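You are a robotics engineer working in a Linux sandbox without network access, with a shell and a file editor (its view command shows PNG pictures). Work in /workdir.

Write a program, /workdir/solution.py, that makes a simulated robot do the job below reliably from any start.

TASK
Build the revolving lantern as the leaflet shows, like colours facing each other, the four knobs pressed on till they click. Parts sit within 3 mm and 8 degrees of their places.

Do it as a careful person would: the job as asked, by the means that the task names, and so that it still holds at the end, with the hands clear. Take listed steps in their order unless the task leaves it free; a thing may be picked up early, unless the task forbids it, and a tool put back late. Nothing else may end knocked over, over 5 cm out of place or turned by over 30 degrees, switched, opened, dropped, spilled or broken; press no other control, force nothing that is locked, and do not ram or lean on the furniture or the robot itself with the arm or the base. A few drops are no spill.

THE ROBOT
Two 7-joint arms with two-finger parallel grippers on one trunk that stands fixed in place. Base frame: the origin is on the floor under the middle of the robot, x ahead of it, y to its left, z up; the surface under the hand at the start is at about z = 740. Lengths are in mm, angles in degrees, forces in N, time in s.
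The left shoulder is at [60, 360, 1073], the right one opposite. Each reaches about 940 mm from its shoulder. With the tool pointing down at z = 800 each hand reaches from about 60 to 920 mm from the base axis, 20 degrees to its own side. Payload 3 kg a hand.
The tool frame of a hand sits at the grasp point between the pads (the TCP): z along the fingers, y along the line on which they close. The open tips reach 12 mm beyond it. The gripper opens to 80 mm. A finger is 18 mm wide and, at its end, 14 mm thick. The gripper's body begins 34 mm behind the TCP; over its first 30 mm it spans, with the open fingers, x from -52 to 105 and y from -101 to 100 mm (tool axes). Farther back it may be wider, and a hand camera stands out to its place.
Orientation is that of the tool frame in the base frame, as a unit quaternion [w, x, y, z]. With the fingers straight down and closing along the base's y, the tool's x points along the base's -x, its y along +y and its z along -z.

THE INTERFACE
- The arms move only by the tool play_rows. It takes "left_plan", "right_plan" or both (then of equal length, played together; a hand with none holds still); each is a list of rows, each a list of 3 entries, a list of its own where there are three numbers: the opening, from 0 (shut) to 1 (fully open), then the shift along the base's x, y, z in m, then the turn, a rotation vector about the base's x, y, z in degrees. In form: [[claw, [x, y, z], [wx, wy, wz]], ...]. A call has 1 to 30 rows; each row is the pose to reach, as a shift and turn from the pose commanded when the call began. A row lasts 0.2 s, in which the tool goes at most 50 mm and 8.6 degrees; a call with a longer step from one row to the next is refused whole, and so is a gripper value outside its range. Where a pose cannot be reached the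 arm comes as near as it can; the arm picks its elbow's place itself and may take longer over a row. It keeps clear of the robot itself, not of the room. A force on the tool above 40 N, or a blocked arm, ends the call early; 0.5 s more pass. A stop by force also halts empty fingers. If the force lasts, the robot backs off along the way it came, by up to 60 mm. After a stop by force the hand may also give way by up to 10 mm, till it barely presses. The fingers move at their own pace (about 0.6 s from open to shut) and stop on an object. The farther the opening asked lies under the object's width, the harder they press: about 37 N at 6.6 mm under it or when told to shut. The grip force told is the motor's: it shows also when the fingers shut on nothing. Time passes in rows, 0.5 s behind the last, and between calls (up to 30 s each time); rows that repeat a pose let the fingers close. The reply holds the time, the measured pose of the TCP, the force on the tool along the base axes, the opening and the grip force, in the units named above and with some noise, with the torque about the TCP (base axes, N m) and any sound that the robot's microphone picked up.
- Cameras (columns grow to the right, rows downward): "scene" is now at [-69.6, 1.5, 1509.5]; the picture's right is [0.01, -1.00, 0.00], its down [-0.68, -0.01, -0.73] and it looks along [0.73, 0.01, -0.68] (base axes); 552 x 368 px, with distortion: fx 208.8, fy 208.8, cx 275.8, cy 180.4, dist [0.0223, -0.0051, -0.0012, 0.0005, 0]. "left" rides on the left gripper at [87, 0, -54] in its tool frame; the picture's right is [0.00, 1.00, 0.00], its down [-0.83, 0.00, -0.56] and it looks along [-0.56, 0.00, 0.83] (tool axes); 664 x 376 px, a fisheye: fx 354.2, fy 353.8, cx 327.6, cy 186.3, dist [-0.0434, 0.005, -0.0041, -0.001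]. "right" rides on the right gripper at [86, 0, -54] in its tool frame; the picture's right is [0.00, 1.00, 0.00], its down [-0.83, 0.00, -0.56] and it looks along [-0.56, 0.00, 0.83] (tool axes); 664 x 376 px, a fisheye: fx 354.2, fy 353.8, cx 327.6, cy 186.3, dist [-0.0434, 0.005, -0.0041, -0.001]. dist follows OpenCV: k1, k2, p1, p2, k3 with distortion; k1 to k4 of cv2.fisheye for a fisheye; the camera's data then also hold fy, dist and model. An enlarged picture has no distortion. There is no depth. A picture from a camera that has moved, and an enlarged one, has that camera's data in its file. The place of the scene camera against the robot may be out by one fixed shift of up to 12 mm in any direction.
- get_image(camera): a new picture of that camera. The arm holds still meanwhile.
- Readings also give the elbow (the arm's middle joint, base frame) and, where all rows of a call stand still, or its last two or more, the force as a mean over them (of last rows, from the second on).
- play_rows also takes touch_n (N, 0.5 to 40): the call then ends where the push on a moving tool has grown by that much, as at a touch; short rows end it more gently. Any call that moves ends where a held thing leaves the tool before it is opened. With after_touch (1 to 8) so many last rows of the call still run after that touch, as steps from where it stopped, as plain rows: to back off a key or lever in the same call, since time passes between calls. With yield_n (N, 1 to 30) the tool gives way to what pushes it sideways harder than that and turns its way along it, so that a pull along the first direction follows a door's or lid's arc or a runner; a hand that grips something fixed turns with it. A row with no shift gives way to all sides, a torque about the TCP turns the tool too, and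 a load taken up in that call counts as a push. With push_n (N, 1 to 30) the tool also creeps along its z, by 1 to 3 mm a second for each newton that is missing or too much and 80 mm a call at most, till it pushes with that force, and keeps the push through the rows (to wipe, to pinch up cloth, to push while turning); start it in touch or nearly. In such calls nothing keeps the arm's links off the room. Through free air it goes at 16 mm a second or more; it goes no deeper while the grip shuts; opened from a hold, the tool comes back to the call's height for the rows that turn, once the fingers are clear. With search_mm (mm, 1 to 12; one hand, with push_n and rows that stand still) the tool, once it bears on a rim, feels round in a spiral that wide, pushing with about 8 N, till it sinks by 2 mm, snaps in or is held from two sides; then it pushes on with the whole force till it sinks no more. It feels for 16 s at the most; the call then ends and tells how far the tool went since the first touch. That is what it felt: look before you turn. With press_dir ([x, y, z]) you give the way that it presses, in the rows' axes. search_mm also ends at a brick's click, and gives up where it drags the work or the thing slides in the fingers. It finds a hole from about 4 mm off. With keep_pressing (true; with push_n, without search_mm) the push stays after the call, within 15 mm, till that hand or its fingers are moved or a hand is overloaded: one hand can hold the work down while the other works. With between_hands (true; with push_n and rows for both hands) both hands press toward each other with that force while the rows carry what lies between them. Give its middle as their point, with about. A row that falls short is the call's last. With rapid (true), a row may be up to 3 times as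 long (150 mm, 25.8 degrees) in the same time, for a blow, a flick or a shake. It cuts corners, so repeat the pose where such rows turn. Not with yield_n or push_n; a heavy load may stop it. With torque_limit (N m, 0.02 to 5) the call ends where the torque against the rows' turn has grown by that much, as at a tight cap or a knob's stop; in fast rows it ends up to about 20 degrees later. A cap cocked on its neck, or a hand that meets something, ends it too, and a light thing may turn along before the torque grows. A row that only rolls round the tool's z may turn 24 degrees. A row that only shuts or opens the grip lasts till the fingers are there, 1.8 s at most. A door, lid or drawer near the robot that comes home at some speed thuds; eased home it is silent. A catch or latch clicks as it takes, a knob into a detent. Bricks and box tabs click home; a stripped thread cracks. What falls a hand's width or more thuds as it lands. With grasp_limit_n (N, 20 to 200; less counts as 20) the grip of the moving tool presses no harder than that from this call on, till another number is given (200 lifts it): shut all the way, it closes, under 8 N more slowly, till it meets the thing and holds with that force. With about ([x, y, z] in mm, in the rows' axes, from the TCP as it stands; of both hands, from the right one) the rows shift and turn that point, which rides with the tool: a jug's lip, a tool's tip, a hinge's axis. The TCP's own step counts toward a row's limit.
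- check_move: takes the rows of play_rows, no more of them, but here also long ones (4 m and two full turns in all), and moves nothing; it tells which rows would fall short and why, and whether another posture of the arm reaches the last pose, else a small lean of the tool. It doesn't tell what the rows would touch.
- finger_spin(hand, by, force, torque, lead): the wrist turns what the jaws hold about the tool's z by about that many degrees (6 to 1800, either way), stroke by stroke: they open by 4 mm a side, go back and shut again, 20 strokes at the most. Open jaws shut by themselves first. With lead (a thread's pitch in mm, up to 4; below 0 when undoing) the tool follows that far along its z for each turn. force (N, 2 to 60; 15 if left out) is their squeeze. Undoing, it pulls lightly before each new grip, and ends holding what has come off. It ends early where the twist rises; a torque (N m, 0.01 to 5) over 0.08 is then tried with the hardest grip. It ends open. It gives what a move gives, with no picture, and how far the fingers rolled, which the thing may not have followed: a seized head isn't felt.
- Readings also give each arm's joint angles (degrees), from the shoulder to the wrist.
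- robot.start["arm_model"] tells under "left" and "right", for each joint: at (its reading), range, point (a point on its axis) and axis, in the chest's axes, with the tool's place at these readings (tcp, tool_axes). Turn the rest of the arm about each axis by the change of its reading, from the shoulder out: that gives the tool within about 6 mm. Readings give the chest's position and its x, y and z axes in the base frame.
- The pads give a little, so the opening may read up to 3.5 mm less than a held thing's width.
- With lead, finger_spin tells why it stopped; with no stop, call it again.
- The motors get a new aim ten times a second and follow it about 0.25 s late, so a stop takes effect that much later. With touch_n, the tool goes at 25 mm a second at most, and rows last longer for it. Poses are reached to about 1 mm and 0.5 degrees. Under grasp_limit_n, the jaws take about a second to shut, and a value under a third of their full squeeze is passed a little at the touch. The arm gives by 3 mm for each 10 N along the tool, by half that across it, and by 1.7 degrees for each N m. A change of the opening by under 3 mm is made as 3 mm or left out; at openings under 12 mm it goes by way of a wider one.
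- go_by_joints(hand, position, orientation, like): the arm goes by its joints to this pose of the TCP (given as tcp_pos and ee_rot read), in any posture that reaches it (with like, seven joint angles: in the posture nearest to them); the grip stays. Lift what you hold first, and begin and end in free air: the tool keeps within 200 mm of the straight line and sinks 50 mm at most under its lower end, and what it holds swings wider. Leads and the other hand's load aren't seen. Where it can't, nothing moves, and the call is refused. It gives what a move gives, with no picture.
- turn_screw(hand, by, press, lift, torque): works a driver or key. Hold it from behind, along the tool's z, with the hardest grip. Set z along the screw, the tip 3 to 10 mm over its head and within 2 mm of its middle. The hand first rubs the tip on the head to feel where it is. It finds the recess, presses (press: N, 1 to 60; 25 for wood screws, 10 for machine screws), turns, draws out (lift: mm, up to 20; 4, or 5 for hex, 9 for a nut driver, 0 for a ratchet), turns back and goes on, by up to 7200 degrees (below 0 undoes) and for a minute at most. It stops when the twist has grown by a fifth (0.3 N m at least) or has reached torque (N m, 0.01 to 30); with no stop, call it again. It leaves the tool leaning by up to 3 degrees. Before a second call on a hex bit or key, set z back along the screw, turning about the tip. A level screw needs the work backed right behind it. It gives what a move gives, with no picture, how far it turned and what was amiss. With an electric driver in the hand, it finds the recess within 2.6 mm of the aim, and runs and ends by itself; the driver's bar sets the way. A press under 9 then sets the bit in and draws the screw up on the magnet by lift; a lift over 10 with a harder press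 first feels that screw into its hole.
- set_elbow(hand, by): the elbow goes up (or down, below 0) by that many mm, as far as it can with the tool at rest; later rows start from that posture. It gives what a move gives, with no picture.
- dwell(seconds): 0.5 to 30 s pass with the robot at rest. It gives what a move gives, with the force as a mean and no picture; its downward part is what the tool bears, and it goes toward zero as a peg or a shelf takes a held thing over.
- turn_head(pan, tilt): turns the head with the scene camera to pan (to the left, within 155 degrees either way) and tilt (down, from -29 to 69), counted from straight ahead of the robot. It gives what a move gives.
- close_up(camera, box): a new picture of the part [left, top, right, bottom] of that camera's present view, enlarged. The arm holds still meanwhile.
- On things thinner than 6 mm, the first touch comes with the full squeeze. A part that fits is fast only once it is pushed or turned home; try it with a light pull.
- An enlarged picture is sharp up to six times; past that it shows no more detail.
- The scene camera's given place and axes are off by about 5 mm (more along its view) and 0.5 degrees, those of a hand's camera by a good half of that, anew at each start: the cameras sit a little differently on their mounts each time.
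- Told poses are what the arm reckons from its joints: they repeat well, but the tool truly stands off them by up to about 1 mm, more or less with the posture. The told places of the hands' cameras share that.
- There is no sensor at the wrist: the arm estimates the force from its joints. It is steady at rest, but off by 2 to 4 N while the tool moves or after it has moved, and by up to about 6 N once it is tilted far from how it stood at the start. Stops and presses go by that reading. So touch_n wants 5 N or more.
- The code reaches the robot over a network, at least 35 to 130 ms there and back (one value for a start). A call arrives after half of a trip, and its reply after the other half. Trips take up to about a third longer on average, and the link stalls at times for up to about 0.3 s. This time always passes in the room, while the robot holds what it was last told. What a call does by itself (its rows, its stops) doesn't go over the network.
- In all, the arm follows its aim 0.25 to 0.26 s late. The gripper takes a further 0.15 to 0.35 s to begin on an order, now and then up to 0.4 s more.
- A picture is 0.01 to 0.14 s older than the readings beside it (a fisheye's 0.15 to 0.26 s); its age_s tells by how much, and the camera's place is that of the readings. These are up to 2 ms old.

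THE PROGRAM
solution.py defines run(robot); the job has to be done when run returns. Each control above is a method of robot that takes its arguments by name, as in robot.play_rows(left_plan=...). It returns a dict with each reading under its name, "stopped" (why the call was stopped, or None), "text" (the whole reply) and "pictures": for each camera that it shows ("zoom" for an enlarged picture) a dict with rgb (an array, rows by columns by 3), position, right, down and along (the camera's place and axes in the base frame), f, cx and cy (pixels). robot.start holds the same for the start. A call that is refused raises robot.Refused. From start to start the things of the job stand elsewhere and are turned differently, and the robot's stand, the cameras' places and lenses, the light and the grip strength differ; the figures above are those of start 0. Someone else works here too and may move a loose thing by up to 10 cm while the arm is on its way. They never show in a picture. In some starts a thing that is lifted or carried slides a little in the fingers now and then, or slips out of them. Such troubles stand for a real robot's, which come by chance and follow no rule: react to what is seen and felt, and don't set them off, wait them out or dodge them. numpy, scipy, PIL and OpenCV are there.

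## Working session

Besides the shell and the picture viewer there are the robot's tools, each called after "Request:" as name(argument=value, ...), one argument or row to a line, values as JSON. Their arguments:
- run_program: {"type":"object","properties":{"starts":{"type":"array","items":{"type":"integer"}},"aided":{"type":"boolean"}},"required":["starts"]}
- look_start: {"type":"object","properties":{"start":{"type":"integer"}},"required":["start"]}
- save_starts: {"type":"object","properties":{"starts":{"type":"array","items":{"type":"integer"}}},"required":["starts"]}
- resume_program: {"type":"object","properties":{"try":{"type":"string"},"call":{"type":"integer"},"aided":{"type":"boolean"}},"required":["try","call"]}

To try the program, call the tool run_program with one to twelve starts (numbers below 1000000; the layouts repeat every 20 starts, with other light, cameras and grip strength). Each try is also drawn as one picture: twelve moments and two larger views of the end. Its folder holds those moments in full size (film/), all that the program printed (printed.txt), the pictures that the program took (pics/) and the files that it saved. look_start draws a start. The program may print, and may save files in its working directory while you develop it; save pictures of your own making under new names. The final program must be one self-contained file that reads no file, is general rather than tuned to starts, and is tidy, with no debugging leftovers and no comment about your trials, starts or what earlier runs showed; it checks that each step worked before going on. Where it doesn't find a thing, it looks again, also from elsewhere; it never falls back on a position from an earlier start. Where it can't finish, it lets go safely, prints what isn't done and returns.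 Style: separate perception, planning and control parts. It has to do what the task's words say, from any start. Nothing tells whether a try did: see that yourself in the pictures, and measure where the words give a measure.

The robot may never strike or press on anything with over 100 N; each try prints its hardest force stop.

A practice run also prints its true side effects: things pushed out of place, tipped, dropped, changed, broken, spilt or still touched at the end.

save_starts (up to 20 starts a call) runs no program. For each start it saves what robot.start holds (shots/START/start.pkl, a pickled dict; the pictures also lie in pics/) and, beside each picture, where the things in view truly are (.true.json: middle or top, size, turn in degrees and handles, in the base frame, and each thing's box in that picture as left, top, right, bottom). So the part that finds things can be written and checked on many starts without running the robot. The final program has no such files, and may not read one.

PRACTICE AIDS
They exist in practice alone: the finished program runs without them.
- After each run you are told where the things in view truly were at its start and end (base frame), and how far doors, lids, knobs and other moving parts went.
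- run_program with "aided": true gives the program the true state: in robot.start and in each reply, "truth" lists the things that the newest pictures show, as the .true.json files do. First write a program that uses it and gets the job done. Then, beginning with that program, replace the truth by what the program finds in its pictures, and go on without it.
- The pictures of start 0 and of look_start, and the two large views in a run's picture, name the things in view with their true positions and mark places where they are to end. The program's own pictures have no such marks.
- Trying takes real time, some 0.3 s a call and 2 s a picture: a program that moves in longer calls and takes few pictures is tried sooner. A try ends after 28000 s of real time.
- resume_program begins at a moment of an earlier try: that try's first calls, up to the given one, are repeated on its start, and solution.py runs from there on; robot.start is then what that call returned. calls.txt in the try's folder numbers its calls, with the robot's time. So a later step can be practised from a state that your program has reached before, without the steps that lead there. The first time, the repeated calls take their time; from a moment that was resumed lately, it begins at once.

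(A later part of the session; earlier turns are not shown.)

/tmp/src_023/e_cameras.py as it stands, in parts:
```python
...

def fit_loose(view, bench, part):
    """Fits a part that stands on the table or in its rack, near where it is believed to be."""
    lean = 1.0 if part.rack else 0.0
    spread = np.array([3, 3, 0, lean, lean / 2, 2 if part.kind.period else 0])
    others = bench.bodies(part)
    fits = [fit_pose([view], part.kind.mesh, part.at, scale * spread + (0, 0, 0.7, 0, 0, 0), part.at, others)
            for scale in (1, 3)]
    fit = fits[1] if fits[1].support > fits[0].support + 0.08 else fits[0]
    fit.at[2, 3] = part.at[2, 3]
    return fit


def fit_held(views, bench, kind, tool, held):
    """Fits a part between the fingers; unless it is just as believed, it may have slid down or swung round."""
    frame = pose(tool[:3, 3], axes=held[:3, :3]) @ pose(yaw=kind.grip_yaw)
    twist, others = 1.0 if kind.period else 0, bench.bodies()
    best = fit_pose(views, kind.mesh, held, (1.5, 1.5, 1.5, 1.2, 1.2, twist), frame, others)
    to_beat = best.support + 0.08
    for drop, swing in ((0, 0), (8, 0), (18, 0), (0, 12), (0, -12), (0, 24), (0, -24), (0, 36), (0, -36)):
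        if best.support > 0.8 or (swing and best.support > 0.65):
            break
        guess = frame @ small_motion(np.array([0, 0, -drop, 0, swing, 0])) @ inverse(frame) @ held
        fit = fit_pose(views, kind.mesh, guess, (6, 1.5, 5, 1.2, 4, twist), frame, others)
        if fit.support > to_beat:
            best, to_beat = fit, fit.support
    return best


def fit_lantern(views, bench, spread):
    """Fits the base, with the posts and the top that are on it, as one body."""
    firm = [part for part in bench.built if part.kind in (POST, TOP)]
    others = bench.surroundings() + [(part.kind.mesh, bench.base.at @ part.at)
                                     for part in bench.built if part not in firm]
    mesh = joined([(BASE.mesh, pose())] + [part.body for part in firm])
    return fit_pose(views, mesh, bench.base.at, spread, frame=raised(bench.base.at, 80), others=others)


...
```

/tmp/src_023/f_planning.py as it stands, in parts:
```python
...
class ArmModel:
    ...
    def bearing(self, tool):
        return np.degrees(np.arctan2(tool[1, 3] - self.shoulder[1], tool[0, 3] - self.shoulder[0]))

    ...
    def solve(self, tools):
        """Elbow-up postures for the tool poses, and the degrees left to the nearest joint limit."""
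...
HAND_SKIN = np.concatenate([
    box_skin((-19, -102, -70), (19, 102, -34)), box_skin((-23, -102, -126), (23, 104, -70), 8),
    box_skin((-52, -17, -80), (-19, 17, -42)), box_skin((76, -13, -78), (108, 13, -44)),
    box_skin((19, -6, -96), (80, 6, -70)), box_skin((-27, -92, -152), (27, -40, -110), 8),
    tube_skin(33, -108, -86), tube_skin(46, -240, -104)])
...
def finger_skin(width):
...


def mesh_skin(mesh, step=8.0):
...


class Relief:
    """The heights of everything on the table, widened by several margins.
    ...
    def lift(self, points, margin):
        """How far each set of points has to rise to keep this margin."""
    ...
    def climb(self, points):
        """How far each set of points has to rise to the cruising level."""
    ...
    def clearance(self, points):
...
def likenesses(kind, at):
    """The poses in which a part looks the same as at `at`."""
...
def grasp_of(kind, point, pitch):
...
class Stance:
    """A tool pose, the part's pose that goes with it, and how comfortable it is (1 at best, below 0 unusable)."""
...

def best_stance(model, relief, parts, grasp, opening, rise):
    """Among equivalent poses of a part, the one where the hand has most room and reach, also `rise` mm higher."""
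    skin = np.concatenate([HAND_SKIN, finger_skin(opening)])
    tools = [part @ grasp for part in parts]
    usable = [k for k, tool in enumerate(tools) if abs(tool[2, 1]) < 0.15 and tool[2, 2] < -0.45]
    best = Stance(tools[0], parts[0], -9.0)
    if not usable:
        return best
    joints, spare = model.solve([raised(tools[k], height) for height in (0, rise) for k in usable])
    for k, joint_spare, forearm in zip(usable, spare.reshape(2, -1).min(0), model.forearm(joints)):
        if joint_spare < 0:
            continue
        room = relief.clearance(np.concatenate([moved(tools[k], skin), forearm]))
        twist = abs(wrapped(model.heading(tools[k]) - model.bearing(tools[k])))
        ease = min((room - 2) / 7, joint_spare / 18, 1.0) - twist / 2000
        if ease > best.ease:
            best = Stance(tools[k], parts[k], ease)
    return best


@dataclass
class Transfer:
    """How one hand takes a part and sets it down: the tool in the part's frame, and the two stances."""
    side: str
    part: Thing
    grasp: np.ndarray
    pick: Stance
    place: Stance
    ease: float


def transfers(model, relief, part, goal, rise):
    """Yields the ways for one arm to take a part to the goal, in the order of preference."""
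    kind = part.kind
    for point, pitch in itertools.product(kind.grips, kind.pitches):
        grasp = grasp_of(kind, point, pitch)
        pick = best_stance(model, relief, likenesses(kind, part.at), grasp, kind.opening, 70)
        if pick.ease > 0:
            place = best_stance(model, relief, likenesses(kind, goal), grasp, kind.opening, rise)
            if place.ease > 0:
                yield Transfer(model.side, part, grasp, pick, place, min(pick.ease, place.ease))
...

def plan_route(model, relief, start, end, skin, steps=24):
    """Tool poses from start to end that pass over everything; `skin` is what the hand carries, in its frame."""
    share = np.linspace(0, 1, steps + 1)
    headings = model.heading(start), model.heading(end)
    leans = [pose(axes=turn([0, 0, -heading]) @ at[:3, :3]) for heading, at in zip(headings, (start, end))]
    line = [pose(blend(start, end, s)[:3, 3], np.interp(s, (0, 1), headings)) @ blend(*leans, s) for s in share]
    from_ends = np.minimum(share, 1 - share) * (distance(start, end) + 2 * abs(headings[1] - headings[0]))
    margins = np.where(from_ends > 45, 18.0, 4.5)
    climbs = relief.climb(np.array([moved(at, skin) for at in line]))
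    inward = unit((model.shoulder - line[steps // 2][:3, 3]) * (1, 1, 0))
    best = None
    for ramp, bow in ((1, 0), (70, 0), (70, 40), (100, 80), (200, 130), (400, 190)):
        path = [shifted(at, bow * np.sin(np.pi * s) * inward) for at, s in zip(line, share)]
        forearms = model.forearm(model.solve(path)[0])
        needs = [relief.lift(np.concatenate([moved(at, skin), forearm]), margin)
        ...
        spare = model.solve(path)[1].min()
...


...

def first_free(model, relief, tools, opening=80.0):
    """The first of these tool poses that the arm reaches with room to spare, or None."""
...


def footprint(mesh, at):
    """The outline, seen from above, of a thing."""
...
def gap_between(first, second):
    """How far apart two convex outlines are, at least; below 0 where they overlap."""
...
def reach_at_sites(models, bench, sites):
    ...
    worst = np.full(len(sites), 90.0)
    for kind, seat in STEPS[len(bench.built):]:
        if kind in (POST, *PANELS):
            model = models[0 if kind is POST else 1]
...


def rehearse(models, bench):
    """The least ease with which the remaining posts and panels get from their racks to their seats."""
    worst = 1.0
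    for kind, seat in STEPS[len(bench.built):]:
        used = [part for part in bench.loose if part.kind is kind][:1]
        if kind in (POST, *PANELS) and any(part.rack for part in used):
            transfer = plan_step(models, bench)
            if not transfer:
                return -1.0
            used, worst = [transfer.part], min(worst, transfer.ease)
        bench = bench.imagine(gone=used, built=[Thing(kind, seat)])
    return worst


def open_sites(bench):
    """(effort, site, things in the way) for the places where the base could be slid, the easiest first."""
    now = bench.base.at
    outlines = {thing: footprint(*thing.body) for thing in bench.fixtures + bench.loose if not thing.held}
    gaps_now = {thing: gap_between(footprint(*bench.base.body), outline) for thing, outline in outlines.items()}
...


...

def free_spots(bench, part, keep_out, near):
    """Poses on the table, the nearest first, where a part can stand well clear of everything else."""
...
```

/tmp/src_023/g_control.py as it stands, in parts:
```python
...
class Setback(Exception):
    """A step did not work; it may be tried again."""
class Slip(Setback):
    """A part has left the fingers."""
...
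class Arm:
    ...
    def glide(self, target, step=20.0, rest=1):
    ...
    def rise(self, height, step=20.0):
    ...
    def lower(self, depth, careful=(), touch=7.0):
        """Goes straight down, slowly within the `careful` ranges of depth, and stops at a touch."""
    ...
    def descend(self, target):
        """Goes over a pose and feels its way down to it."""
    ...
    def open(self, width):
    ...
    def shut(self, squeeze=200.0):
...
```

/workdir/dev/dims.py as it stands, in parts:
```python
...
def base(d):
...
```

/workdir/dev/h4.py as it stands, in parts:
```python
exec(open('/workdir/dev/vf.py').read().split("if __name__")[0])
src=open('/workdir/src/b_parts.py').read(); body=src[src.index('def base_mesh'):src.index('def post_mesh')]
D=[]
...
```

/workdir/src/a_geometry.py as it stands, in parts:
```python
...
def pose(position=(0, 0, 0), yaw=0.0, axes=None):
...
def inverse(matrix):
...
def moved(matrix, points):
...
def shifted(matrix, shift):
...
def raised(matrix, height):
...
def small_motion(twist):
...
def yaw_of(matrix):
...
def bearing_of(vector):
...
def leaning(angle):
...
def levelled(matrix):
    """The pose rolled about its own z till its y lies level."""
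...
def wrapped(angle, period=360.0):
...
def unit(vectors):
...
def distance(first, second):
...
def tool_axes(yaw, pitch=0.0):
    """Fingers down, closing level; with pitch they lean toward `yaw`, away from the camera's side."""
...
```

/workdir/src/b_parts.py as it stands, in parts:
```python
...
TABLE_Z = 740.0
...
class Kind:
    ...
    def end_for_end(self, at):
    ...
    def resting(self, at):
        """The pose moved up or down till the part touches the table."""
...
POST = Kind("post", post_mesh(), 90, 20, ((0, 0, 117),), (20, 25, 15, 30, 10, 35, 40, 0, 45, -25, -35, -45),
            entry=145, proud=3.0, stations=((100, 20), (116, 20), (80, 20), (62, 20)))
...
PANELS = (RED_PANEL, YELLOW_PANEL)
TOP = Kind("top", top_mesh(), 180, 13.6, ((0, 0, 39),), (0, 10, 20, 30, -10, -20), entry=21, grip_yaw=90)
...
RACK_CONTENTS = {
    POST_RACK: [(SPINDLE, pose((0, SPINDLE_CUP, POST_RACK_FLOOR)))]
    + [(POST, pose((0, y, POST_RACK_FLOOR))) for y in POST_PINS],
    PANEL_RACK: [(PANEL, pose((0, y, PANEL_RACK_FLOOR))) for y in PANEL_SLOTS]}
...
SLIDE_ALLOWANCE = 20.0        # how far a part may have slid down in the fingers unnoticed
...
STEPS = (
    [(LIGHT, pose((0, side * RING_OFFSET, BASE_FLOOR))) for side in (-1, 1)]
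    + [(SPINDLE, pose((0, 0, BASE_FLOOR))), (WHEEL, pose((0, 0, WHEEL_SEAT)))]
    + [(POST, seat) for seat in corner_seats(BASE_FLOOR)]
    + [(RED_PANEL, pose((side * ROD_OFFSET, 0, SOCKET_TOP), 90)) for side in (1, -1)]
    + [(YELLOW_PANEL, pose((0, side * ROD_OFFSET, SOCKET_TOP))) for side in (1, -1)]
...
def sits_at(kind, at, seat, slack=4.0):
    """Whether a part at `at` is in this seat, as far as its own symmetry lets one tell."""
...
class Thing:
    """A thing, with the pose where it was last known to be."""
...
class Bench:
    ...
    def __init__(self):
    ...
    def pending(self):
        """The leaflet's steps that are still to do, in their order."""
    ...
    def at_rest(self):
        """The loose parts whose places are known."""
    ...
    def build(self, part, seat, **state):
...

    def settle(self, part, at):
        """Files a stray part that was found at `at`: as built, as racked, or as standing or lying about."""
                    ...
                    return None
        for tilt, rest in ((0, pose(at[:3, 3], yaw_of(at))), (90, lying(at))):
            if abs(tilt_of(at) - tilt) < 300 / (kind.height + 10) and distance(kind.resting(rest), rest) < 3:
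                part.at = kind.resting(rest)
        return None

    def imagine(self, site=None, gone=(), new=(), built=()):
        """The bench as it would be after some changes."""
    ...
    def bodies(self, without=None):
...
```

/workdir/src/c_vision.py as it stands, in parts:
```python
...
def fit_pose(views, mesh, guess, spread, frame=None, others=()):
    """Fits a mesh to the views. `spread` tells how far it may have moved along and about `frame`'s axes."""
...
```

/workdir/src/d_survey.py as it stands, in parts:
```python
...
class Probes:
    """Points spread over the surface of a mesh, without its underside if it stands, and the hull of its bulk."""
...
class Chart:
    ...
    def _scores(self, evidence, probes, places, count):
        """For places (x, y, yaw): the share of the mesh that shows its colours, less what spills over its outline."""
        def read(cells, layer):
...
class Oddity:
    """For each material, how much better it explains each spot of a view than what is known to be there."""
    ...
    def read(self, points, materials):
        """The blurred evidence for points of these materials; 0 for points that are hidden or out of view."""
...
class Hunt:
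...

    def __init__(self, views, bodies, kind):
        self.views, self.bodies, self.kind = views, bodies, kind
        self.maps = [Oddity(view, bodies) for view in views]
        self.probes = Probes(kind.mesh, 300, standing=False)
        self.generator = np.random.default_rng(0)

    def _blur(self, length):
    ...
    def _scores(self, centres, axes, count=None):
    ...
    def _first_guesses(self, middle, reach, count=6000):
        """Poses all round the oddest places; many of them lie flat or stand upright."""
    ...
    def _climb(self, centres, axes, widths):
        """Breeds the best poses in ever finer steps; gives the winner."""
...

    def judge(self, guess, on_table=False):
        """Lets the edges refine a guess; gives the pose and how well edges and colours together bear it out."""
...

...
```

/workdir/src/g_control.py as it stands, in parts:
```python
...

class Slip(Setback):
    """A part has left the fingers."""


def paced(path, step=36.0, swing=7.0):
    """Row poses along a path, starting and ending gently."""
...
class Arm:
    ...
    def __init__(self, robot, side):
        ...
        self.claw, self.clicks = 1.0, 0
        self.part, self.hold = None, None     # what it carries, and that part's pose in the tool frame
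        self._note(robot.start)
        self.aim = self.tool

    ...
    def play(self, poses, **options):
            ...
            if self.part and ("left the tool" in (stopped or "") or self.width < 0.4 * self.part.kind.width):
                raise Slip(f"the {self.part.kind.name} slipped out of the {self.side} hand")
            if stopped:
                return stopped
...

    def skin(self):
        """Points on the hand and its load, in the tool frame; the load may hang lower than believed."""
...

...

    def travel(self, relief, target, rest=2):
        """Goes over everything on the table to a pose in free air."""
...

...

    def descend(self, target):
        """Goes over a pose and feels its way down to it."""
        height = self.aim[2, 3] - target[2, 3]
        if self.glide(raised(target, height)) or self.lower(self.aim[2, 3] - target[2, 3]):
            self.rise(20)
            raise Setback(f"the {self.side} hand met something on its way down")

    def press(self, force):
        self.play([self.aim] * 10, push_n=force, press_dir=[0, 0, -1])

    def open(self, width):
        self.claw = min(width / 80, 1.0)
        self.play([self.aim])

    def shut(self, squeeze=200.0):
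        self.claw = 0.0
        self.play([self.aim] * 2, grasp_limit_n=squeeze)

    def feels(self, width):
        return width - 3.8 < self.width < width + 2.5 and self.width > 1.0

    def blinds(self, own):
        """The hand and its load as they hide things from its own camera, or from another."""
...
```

View /tmp/m.png

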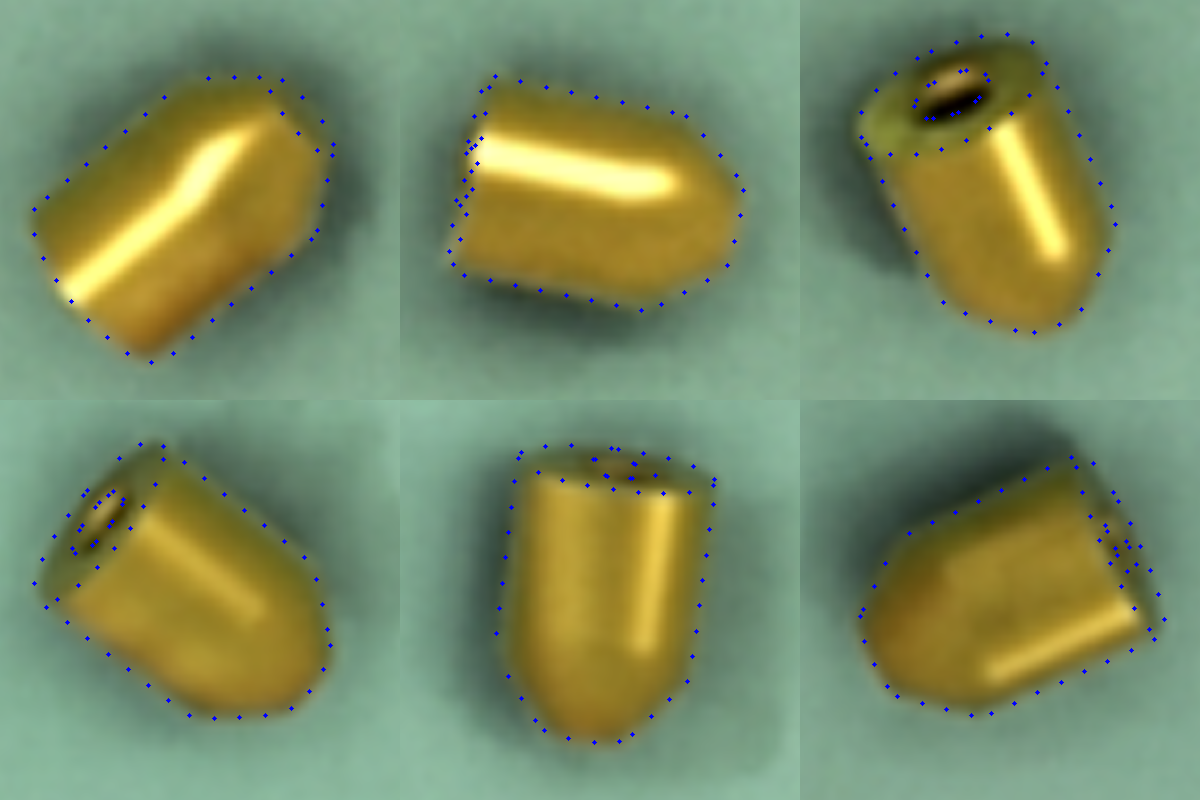

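```bash
cd /workdir && python3 - <<'E'
def sub(path, old, new, count=1):
    s=open(path).read()
    assert s.count(old)>=1, (path, old)
    open(path,'w').write(s.replace(old,new,count))
def cut(path, start, end, new):
    s=open(path).read(); a=s.index(start); b=s.index(end,a) if end else len(s)
    open(path,'w').write(s[:a]+new+s[b:])

# ---------------- parts: niches
p='src/b_parts.py'
cut(p,'    def settle(self','        for tilt, rest in','''    def niches(self, kind):
        """(pose, holder) for the free seats of the lantern and the places in the racks that suit such a part."""
        seats = [(self.base.at @ seat, self.base) for wanted, seat in self.pending() if wanted is kind]
        return seats + [(rack.at @ slot, rack) for rack in self.fixtures
                        for wanted, slot in RACK_CONTENTS.get(rack.kind, []) if wanted.height == kind.height]

    def settle(self, part, at):
        """Files a stray part that was found at `at`: as built, as racked, or as standing or lying about."""
        kind = part.kind
        if kind in (POST, *PANELS) and at[2, 2] < 0:
            at = kind.end_for_end(at)
        part.at, part.rack, part.astray, part.lost = at, None, False, False
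        for niche, holder in self.niches(kind):
            if holder is self.base and sits_at(kind, at, niche):
                self.build(part, inverse(holder.at) @ niche, checked=True)
                return
            if holder is not self.base and distance(at, niche) < 8 and not part.fallen:
                part.at, part.rack = raised(at, niche[2, 3] - at[2, 3]), holder
                return
''')
sub(p,'''                part.at = kind.resting(rest)
        return None
''','''                part.at = kind.resting(rest)
''')

# ---------------- survey
p='src/d_survey.py'
sub(p,'''    def __init__(self, views, bodies, kind):
        self.views, self.bodies, self.kind = views, bodies, kind
        self.maps = [Oddity(view, bodies) for view in views]
        self.probes = Probes(kind.mesh, 300, standing=False)
''','''    def __init__(self, views, bench, part):
        self.views, self.bodies, self.kind = views, bench.bodies(part), part.kind
        self.niches = [at for at, _ in bench.niches(part.kind)]
        self.maps = [Oddity(view, self.bodies) for view in views]
        self.probes = Probes(part.kind.mesh, 300, standing=False)
''')
cut(p,'    def judge(self',None,'''    def _colour_score(self, at):
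        self._blur(0)
        return self._scores(moved(at, [self.kind.mesh.centre]), at[None, :3, :3])[0]

    def _judge(self, guess, resting):
        """Lets the edges refine a guess; gives the pose and how well edges and colours together bear it out."""
        kind, middle = self.kind, guess @ pose(self.kind.mesh.centre)
        if resting:
            middle, spread = pose(middle[:3, 3]), (3, 3, 1, 0, 0, np.degrees(3 / kind.mesh.radius))
        else:
            play = 2 + kind.mesh.radius / 16
            swing = np.degrees(play / kind.mesh.radius)
            spread = (play, play, play, swing, swing, 12 if kind.period else 0)
        fit = fit_pose(self.views, kind.mesh, guess, spread, middle, self.bodies)
        return fit.at, self._colour_score(fit.at) + 0.5 * fit.support + 0.08 * resting

    def near(self, guess):
        """The best of the ways in which the part could lie just about there, and its merit."""
        kind, centre = self.kind, self.kind.mesh.centre
        guesses = [self._climb(moved(start, [centre]), start[None, :3, :3], ((3, 30), (2, 20), (1, 10)))
                   for start in (guess, kind.end_for_end(guess))]
        middle, squat = moved(guesses[0], centre), kind.height < 3 * kind.span
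        yaws = np.arange(0, 360, 30) if squat else [bearing_of(at[:3, 2]) for at in guesses]
        rests = [pose(middle, yaw) @ leaning(90) for yaw in yaws]
        rests += [pose(middle, yaw_of(guess) + yaw) for yaw in ((0, 30, 60) if kind is POST else (0,))]
        rests = [kind.resting(at @ pose(-centre)) for at in rests]
        rests = [at for at in rests if abs(moved(at, centre)[2] - middle[2]) < 4 + kind.height / 5]
        rests += [at for at in self.niches if self._colour_score(at) > 0.15]
        if kind is POST:
            guesses = [levelled(guesses[0]) @ pose(yaw=roll) for roll in (0, 30, 60)]
        verdicts = [self._judge(at, False) for at in [guess] + guesses] + [self._judge(at, True) for at in rests]
        return max(verdicts, key=lambda verdict: verdict[1])

    def about(self, middle, reach=260.0):
        """Where the part most likely is within `reach` of a place, and the merit of that."""
        self._blur(3)
        return self.near(self._climb(*self._first_guesses(middle, reach), ((6, 200), (4, 100), (3, 50), (2, 25))))
''')

# ---------------- cameras
p='src/e_cameras.py'
cut(p,'def fit_loose','def fit_lantern','''def fit_loose(view, bench, part):
    """Fits a part that rests near where it is believed to be."""
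    lean = 1.0 if part.rack else 0.0
    twist = np.degrees(2 / part.kind.mesh.radius) if part.fallen else 2 if part.kind.period else 0
    spread = np.array([3, 3, 0, lean, lean / 2, twist])
    frame = pose(moved(part.at, part.kind.mesh.centre)) if part.fallen else part.at
    others = bench.bodies(part)
    fits = [fit_pose([view], part.kind.mesh, part.at, scale * spread + (0, 0, 0.7, 0, 0, 0), frame, others)
            for scale in (1, 3)]
    fit = fits[1] if fits[1].support > fits[0].support + 0.08 else fits[0]
    fit.at[2, 3] = part.at[2, 3]
    return fit


def fit_held(views, bench, kind, tool, held):
    """Fits a part between the fingers; unless it is just as believed, it may have slid down or swung round."""
    frame = pose(tool[:3, 3], axes=held[:3, :3]) @ pose(yaw=kind.grip_yaw)
    twist, others, long = 1.0 if kind.period else 0, bench.bodies(), kind.height > 80
    best = fit_pose(views, kind.mesh, held, (1.5, 1.5, 1.5, 1.2, 1.2, twist), frame, others)
    to_beat = best.support + 0.08
    for drop, swing in ((0, 0), (8, 0), (18, 0), (0, 12), (0, -12), (0, 24), (0, -24), (0, 36), (0, -36)):
        if best.support > (0.8 if not swing else 0.65 if long else 0.45):
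            break
        guess = frame @ small_motion(np.array([0, 0, -drop, 0, swing, 0])) @ inverse(frame) @ held
        spread = (6, 1.5, 5, 1.2, 4, twist) if long or swing else (1.2, 1.2, 5, 1.2, 1.2, twist)
        fit = fit_pose(views, kind.mesh, guess, spread, frame, others)
        if fit.support > to_beat:
            best, to_beat = fit, fit.support
    return best


''')

# ---------------- planning
p='src/f_planning.py'
sub(p,'return np.degrees(np.arctan2(tool[1, 3] - self.shoulder[1], tool[0, 3] - self.shoulder[0]))','return bearing_of(tool[:3, 3] - self.shoulder)')
cut(p,'def best_stance','def plan_route','''def best_stance(model, relief, parts, grasp, opening, rise):
    """Among equivalent poses of a part, the one where the hand has most room and reach, also `rise` mm higher."""
    skin = np.concatenate([HAND_SKIN, finger_skin(opening)])
    tools = [part @ grasp for part in parts]
    usable = [k for k, tool in enumerate(tools) if abs(tool[2, 1]) < 0.15 and tool[2, 2] < -0.45
              and (HAND_SKIN @ tool[2, :3]).min() + tool[2, 3] > TABLE_Z + 5]
    best = Stance(tools[0], parts[0], -9.0)
    if not usable:
        return best
    joints, spare = model.solve([raised(tools[k], height) for height in (0, rise) for k in usable])
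    for k, joint_spare, forearm in zip(usable, spare.reshape(2, -1).min(0), model.forearm(joints)):
        if joint_spare < 0:
            continue
        room = relief.clearance(np.concatenate([moved(tools[k], skin), forearm]))
        # Turned a little outward, the hand lets the other hand's camera see between its fingers.
        twist = abs(wrapped(model.heading(tools[k]) + 0.35 * model.bearing(tools[k])))
        ease = min((room - 2) / 7, joint_spare / 18, 1.0) - twist / 2000
        if ease > best.ease:
            best = Stance(tools[k], parts[k], ease)
    return best


@dataclass
class Grip:
    """How the jaws take a part. `hold` is the part's pose in the tool frame once they are shut."""
    stance: Stance
    hold: np.ndarray
    opening: float
    widths: tuple             # the least and the most that the shut jaws may read


def upright_grips(model, relief, part):
    kind = part.kind
    for point, pitch in itertools.product(kind.grips, kind.pitches):
        grasp = grasp_of(kind, point, pitch)
        stance = best_stance(model, relief, likenesses(kind, part.at), grasp, kind.opening, 70)
        yield Grip(stance, inverse(grasp), kind.opening, jaw_readings(kind.width))


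def jaw_readings(width):
    return max(width - 3.8, 1.0), width + 2.5


def fits_in_hand(kind, hold):
    skin = moved(inverse(hold), HAND_SKIN)
    return not any(np.all((skin > rings.min((0, 1)) - 3) & (skin < rings.max((0, 1)) + 3), axis=1).any()
                   for rings, _ in kind.mesh.pieces)


def crosswise_grips(model, relief, part, pitches, skews=(0,)):
    """Grips across a fallen part. Jaws that come askew turn it square as they shut."""
    kind = part.kind
    ends = [part.at, kind.end_for_end(part.at)] if kind is POST else [part.at]
    roll = np.radians(wrapped(yaw_of(inverse(levelled(part.at)) @ part.at), kind.period)) if kind.period else 0
    for skew, (height, width), pitch, at, facing in itertools.product(skews, kind.stations, pitches, ends, (0, 180)):
        point, slant = moved(at, (0, 0, height)), np.radians(min(abs(skew), 80))
        across = width * (np.cos(roll) + abs(np.sin(roll))) / np.cos(slant) + 19 * np.tan(slant)
        opening = max(min(across, 2 * kind.mesh.radius) + 12, 18)
        tool = pose(point, axes=tool_axes(bearing_of(at[:3, 2]) + facing + skew, pitch))
        fingers = moved(tool, finger_skin(opening))
        tool = raised(tool, max(relief.lift(fingers, 3.0) + 0.8, 0))
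        bite = 2 * point[2] - tool[2, 3] - fingers[:, 2].min()
        hold = inverse(tool) @ pose(point, skew) @ pose(-point) @ levelled(at)
        if opening <= 80 and bite > 3.5 and fits_in_hand(kind, hold):
            stance = best_stance(model, relief, [part.at], inverse(part.at) @ tool, opening, 150)
            yield Grip(stance, hold, opening, (2.0, opening - 3) if skew else jaw_readings(width))


def righting_grips(model, relief, part):
    return crosswise_grips(model, relief, part, (-45, 28, -52, 22, -38, 35, -60, 45, -30, 15))


def rescuing_grips(model, relief, part):
    skews = (0, 25, -25, 48, -48) + ((70, -70, 90) if part.kind.height < 40 else ())
    return crosswise_grips(model, relief, part, (0, 20, -20, -42), skews)


@dataclass
class Transfer:
    """How one hand takes a part and sets it down."""
    side: str
    part: Thing
    grip: Grip
    place: Stance

    @property
    def ease(self):
        return min(self.grip.stance.ease, self.place.ease)


def best_place(model, relief, goals, hold, opening, rise, enough=0.25):
    """`goals` are lists of equivalent poses of a held part; gives the first easy stance, else the least cramped."""
    stances = []
    for goal in goals:
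        stances.append(best_stance(model, relief, goal, inverse(hold), opening, rise))
        if stances[-1].ease > enough:
            break
    return max(stances, key=lambda stance: stance.ease)


def plan_transfer(models, bench, parts, goals, rise, grips=upright_grips):
    """The first comfortable transfer of one of the parts to one of the goals, else the least cramped, else None."""
    best, goal = None, goals[0][0]
    for part in sorted(parts, key=lambda part: distance(part.at, goal)):
        relief = Relief(bench.bodies(without=part))
        for model in sorted(models, key=lambda model: -model.shoulder[1] * (part.at[1, 3] + 0.3 * goal[1, 3] - 20)):
            for grip in grips(model, relief, part):
                if grip.stance.ease > (best.ease if best else 0):
                    place = best_place(model, relief, goals, grip.hold, grip.opening, rise)
                    if place.ease > (best.ease if best else 0):
                        best = Transfer(model.side, part, grip, place)
                if best and best.ease > 0.5:
                    return best
            if best and best.ease > 0.25:
                return best
    return best


def plan_step(models, bench):
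    """A transfer for the leaflet's next step, or None."""
    kind, seats = bench.due()
    parts = [part for part in bench.at_rest() if part.kind is kind and not part.fallen]
    plans = (plan_transfer(models, bench, parts, [likenesses(kind, bench.base.at @ seat)], kind.entry + 12)
             for seat in seats)
    return next(filter(None, plans), None)


def plan_seat(model, bench, kind, hold):
    """The seat, in the base's frame, for a part that is in the hand; None if it is not due or cannot get there."""
    due, seats = bench.due()
    goals = [likenesses(kind, bench.base.at @ seat) for seat in seats]
    stance = best_place(model, Relief(bench.bodies()), goals, hold, kind.opening, kind.entry + 12, enough=0.0)
    return inverse(bench.base.at) @ stance.part if kind is due and stance.ease > -0.2 else None


def ways_to_stand(kind, spot):
    """Poses from which a part that is let go ends upright on the spot: square ones first, then tipped ones."""
    return [[kind.resting(at @ leaning(tip)) for at in likenesses(kind, spot)]
            for tip in np.unique(np.linspace(0, kind.rights, 3))]


def ways_to_lie(kind, spot):
    middle = pose(-kind.mesh.centre)
    return [kind.resting(spot @ pose(yaw=yaw) @ leaning(90) @ middle) for yaw in range(0, 360, 30)]


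def can_grip(models, bench, part, grips):
    relief = Relief(bench.bodies(without=part))
    return any(grip.stance.ease > 0 for model in models for grip in grips(model, relief, part))


def plan_stand(models, bench, part, keep_out=(), tries=12):
    """A transfer that stands a part, upright or fallen, on a free spot near it; or None."""
    grips = righting_grips if part.fallen else upright_grips
    if not can_grip(models, bench, part, grips):
        return None
    spots = itertools.islice(free_spots(bench, part, keep_out, part.at[:2, 3]), tries)
    plans = (plan_transfer(models, bench, [part], ways_to_stand(part.kind, spot), 30, grips) for spot in spots)
    return next(filter(None, plans), None)


def plan_rescue(models, bench, part, keep_out=()):
    """A transfer that lays a fallen part out in the open, in such a way that it can be stood up there; or None."""
    kind = part.kind
    if not can_grip(models, bench, part, rescuing_grips):
        return None
    for spot in itertools.islice(free_spots(bench, part, keep_out, part.at[:2, 3], gap=85), 5):
        laid = [Thing(kind, at) for at in ways_to_lie(kind, spot)]
        goal = [thing.at for thing in laid if plan_stand(models, bench.imagine(gone=[part], new=[thing]), thing, tries=2)]
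        transfer = goal and plan_transfer(models, bench, [part], [goal], 30, rescuing_grips)
        if transfer:
            return transfer
    return None


def plan_relay(models, bench):
    """A transfer that stands a part on the table so that the next step can take it from there, or None."""
    kind, seats = bench.due()
    for part in [part for part in bench.at_rest() if part.kind is kind and kind.stands and not part.fallen]:
        midway = (part.at[:2, 3] + (bench.base.at @ seats[0])[:2, 3]) / 2 - (150, 0)
        for spot in itertools.islice(free_spots(bench, part, [], midway), 12):
            transfer = plan_transfer(models, bench, [part], [likenesses(kind, spot)], 30)
            if transfer and plan_step(models, bench.imagine(gone=[part], new=[Thing(kind, transfer.place.part)])):
                return transfer
    return None


def plan_release(model, bench, part, hold):
    """A pose in which the hand can leave its part: on a free spot, else where it was taken."""
    kind, relief = part.kind, Relief(bench.bodies())
    for spot in itertools.islice(free_spots(bench, part, [], part.at[:2, 3], gap=60), 12 * kind.stands):
        stance = best_place(model, relief, ways_to_stand(kind, spot) + [ways_to_lie(kind, spot)], hold, kind.opening, 30)
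        if stance.ease > 0:
            return stance.part
    return part.at


''')
sub(p,'''def first_free(''','''def in_sight(camera_mount, tool, target):
    """The tool pose, shifted on its level, from which the hand's camera has the target well within its picture."""
    sight = target - moved(tool, camera_mount[:3, 3])
    across, _, along = sight @ tool[:3, :3]
    angle = np.radians(np.clip(np.degrees(np.arctan2(-across, along)), 17, 44))
    ray, heading = tool[:3, :3] @ (-np.sin(angle), 0, np.cos(angle)), unit(tool[:3, 0] * (1, 1, 0))
    return shifted(tool, (sight - ray * sight[2] / min(ray[2], -0.4)) @ heading * heading)


def first_free(''')
sub(p,'''    for kind, seat in STEPS[len(bench.built):]:
        if kind in (POST, *PANELS):''','''    for kind, seat in bench.pending():
        if kind in (POST, *PANELS):''')
cut(p,'def rehearse','def open_sites','''def rehearse(models, bench):
    """The least ease with which the remaining posts and panels get from their racks to their seats."""
    worst = 1.0
    for kind, seat in bench.pending():
        used = [part for part in bench.loose if part.kind is kind][:1]
        racked = [part for part in bench.at_rest() if part.kind is kind and part.rack]
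        if kind in (POST, *PANELS) and racked:
            transfer = plan_transfer(models, bench, racked, [likenesses(kind, bench.base.at @ seat)], kind.entry + 12)
            if not transfer:
                return -1.0
            used, worst = [transfer.part], min(worst, transfer.ease)
        bench = bench.imagine(gone=used, built=[Thing(kind, seat)])
    return worst


''')
sub(p,'for thing in bench.fixtures + bench.loose if not thing.held}','for thing in bench.fixtures + bench.at_rest()}')
cut(p,'def free_spots',None,'''def free_spots(bench, part, keep_out, near, gap=38.0):
    """Poses on the table, the nearest first and not close together, where a part can stand clear of everything else."""
    outlines = [footprint(*body) for body in bench.bodies(part)] + list(keep_out)
    yaw, taken = yaw_of(part.at) if part.kind is TOP else 0, []
    spots = [pose((x, y, TABLE_Z), yaw) for x in range(540, 760, 20) for y in range(-480, 560, 20)]
    for spot in sorted(spots, key=lambda spot: np.linalg.norm(spot[:2, 3] - near)):
        outline = footprint(part.kind.mesh, spot)
        if (outline[:, 0].min() > 490 + gap and all(distance(spot, other) > 35 for other in taken)
                and all(gap_between(outline, other) > gap for other in outlines)):
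            taken.append(spot)
            yield spot
''')

# ---------------- control
p='src/g_control.py'
sub(p,'''        self.part, self.hold = None, None     # what it carries, and that part's pose in the tool frame
''','''        self.part, self.hold = None, None     # what it carries, and that part's pose in the tool frame
        self.opening = 80.0                   # how wide the fingers stood before they last shut
''')
sub(p,'''                raise Slip(f"the {self.part.kind.name} slipped out of the {self.side} hand")
''','''                part = self.drop_load()
                part.astray = True
                raise Setback(f"the {part.kind.name} slipped out of the {self.side} hand")
''')
sub(p,'''class Slip(Setback):
    """A part has left the fingers."""


''','')
cut(p,'    def skin(self)','    def travel','''    def take_load(self, part, hold):
        self.part, self.hold, part.held = part, hold, True

    def drop_load(self):
        """Notes that the part is no longer in the hand, and gives it."""
        part, self.part = self.part, None
        part.at, part.held, part.rack = self.tool @ self.hold, False, None
        return part

    def skin(self):
        """Points on the hand and its load, in the tool frame; the load may hang lower than believed."""
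        carried = [moved(self.hold, mesh_skin(self.part.kind.mesh)) - drop * self.tool[2, :3]
                   for drop in (0, SLIDE_ALLOWANCE) if self.part]
        return np.concatenate([HAND_SKIN, finger_skin(max(self.width, 80 * self.claw)), *carried])

    def aloft(self, relief, tool):
        """The pose straight above `tool` where the hand and its load are at the cruising level."""
        points = moved(tool, self.skin())
        return raised(tool, max(relief.climb(points), relief.lift(points, 6.0), 0))

    def withdraw(self, relief):
        """Opens empty fingers a little and rises straight out from among the things."""
        if not self.part and self.claw == 0:
            self.open(self.opening)
        if distance(self.aloft(relief, self.aim), self.aim) > 5:
            self.glide(self.aloft(relief, self.aim))

''')
cut(p,'    def descend','    def press','''    def descend(self, target):
        """Goes over a pose and feels its way down to it."""
        if self.glide(raised(target, self.aim[2, 3] - target[2, 3])) or self.sink_to(target[2, 3], 2.5) > 2.5:
            self.rise(20)
            raise Setback(f"the {self.side} hand met something on its way down")

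    def sink_to(self, level, slack, careful=()):
        """Lowers the tool to a level, or till it stays stuck or is stopped within `slack`; gives the height left."""
        gap = self.aim[2, 3] - level
        while True:
            if not self.lower(gap, [(gap - top, gap - bottom) for top, bottom in careful]):
                return 0.0
            before, gap = gap, self.aim[2, 3] - level
            if gap < slack or before - gap < 1:
                return gap

''')
cut(p,'    def shut','    def blinds','''    def shut(self, squeeze=200.0):
        self.opening, self.claw = 80 * self.claw, 0.0
        self.play([self.aim] * 2, grasp_limit_n=squeeze)

    def feels(self, widths):
        return widths[0] < self.width < widths[1]

''')
E
grep -n "def lower" -A9 src/g_control.py
```

```text
134:    def lower(self, depth, careful=(), touch=7.0):
135-        """Goes straight down, slowly within the `careful` ranges of depth, and stops at a touch."""
136-        depths = [0.0]
137-        while depths[-1] < depth:
138-            ahead = min([start for start, end in careful if end > depths[-1]], default=depth) - depths[-1]
139-            depths.append(min(depths[-1] + np.clip(ahead, 1.5, 20), depth))
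140-        return self.play([raised(self.aim, -down) for down in depths[1:]], touch_n=touch)
141-
142-    def descend(self, target):
143-        """Goes over a pose and feels its way down to it."""
```

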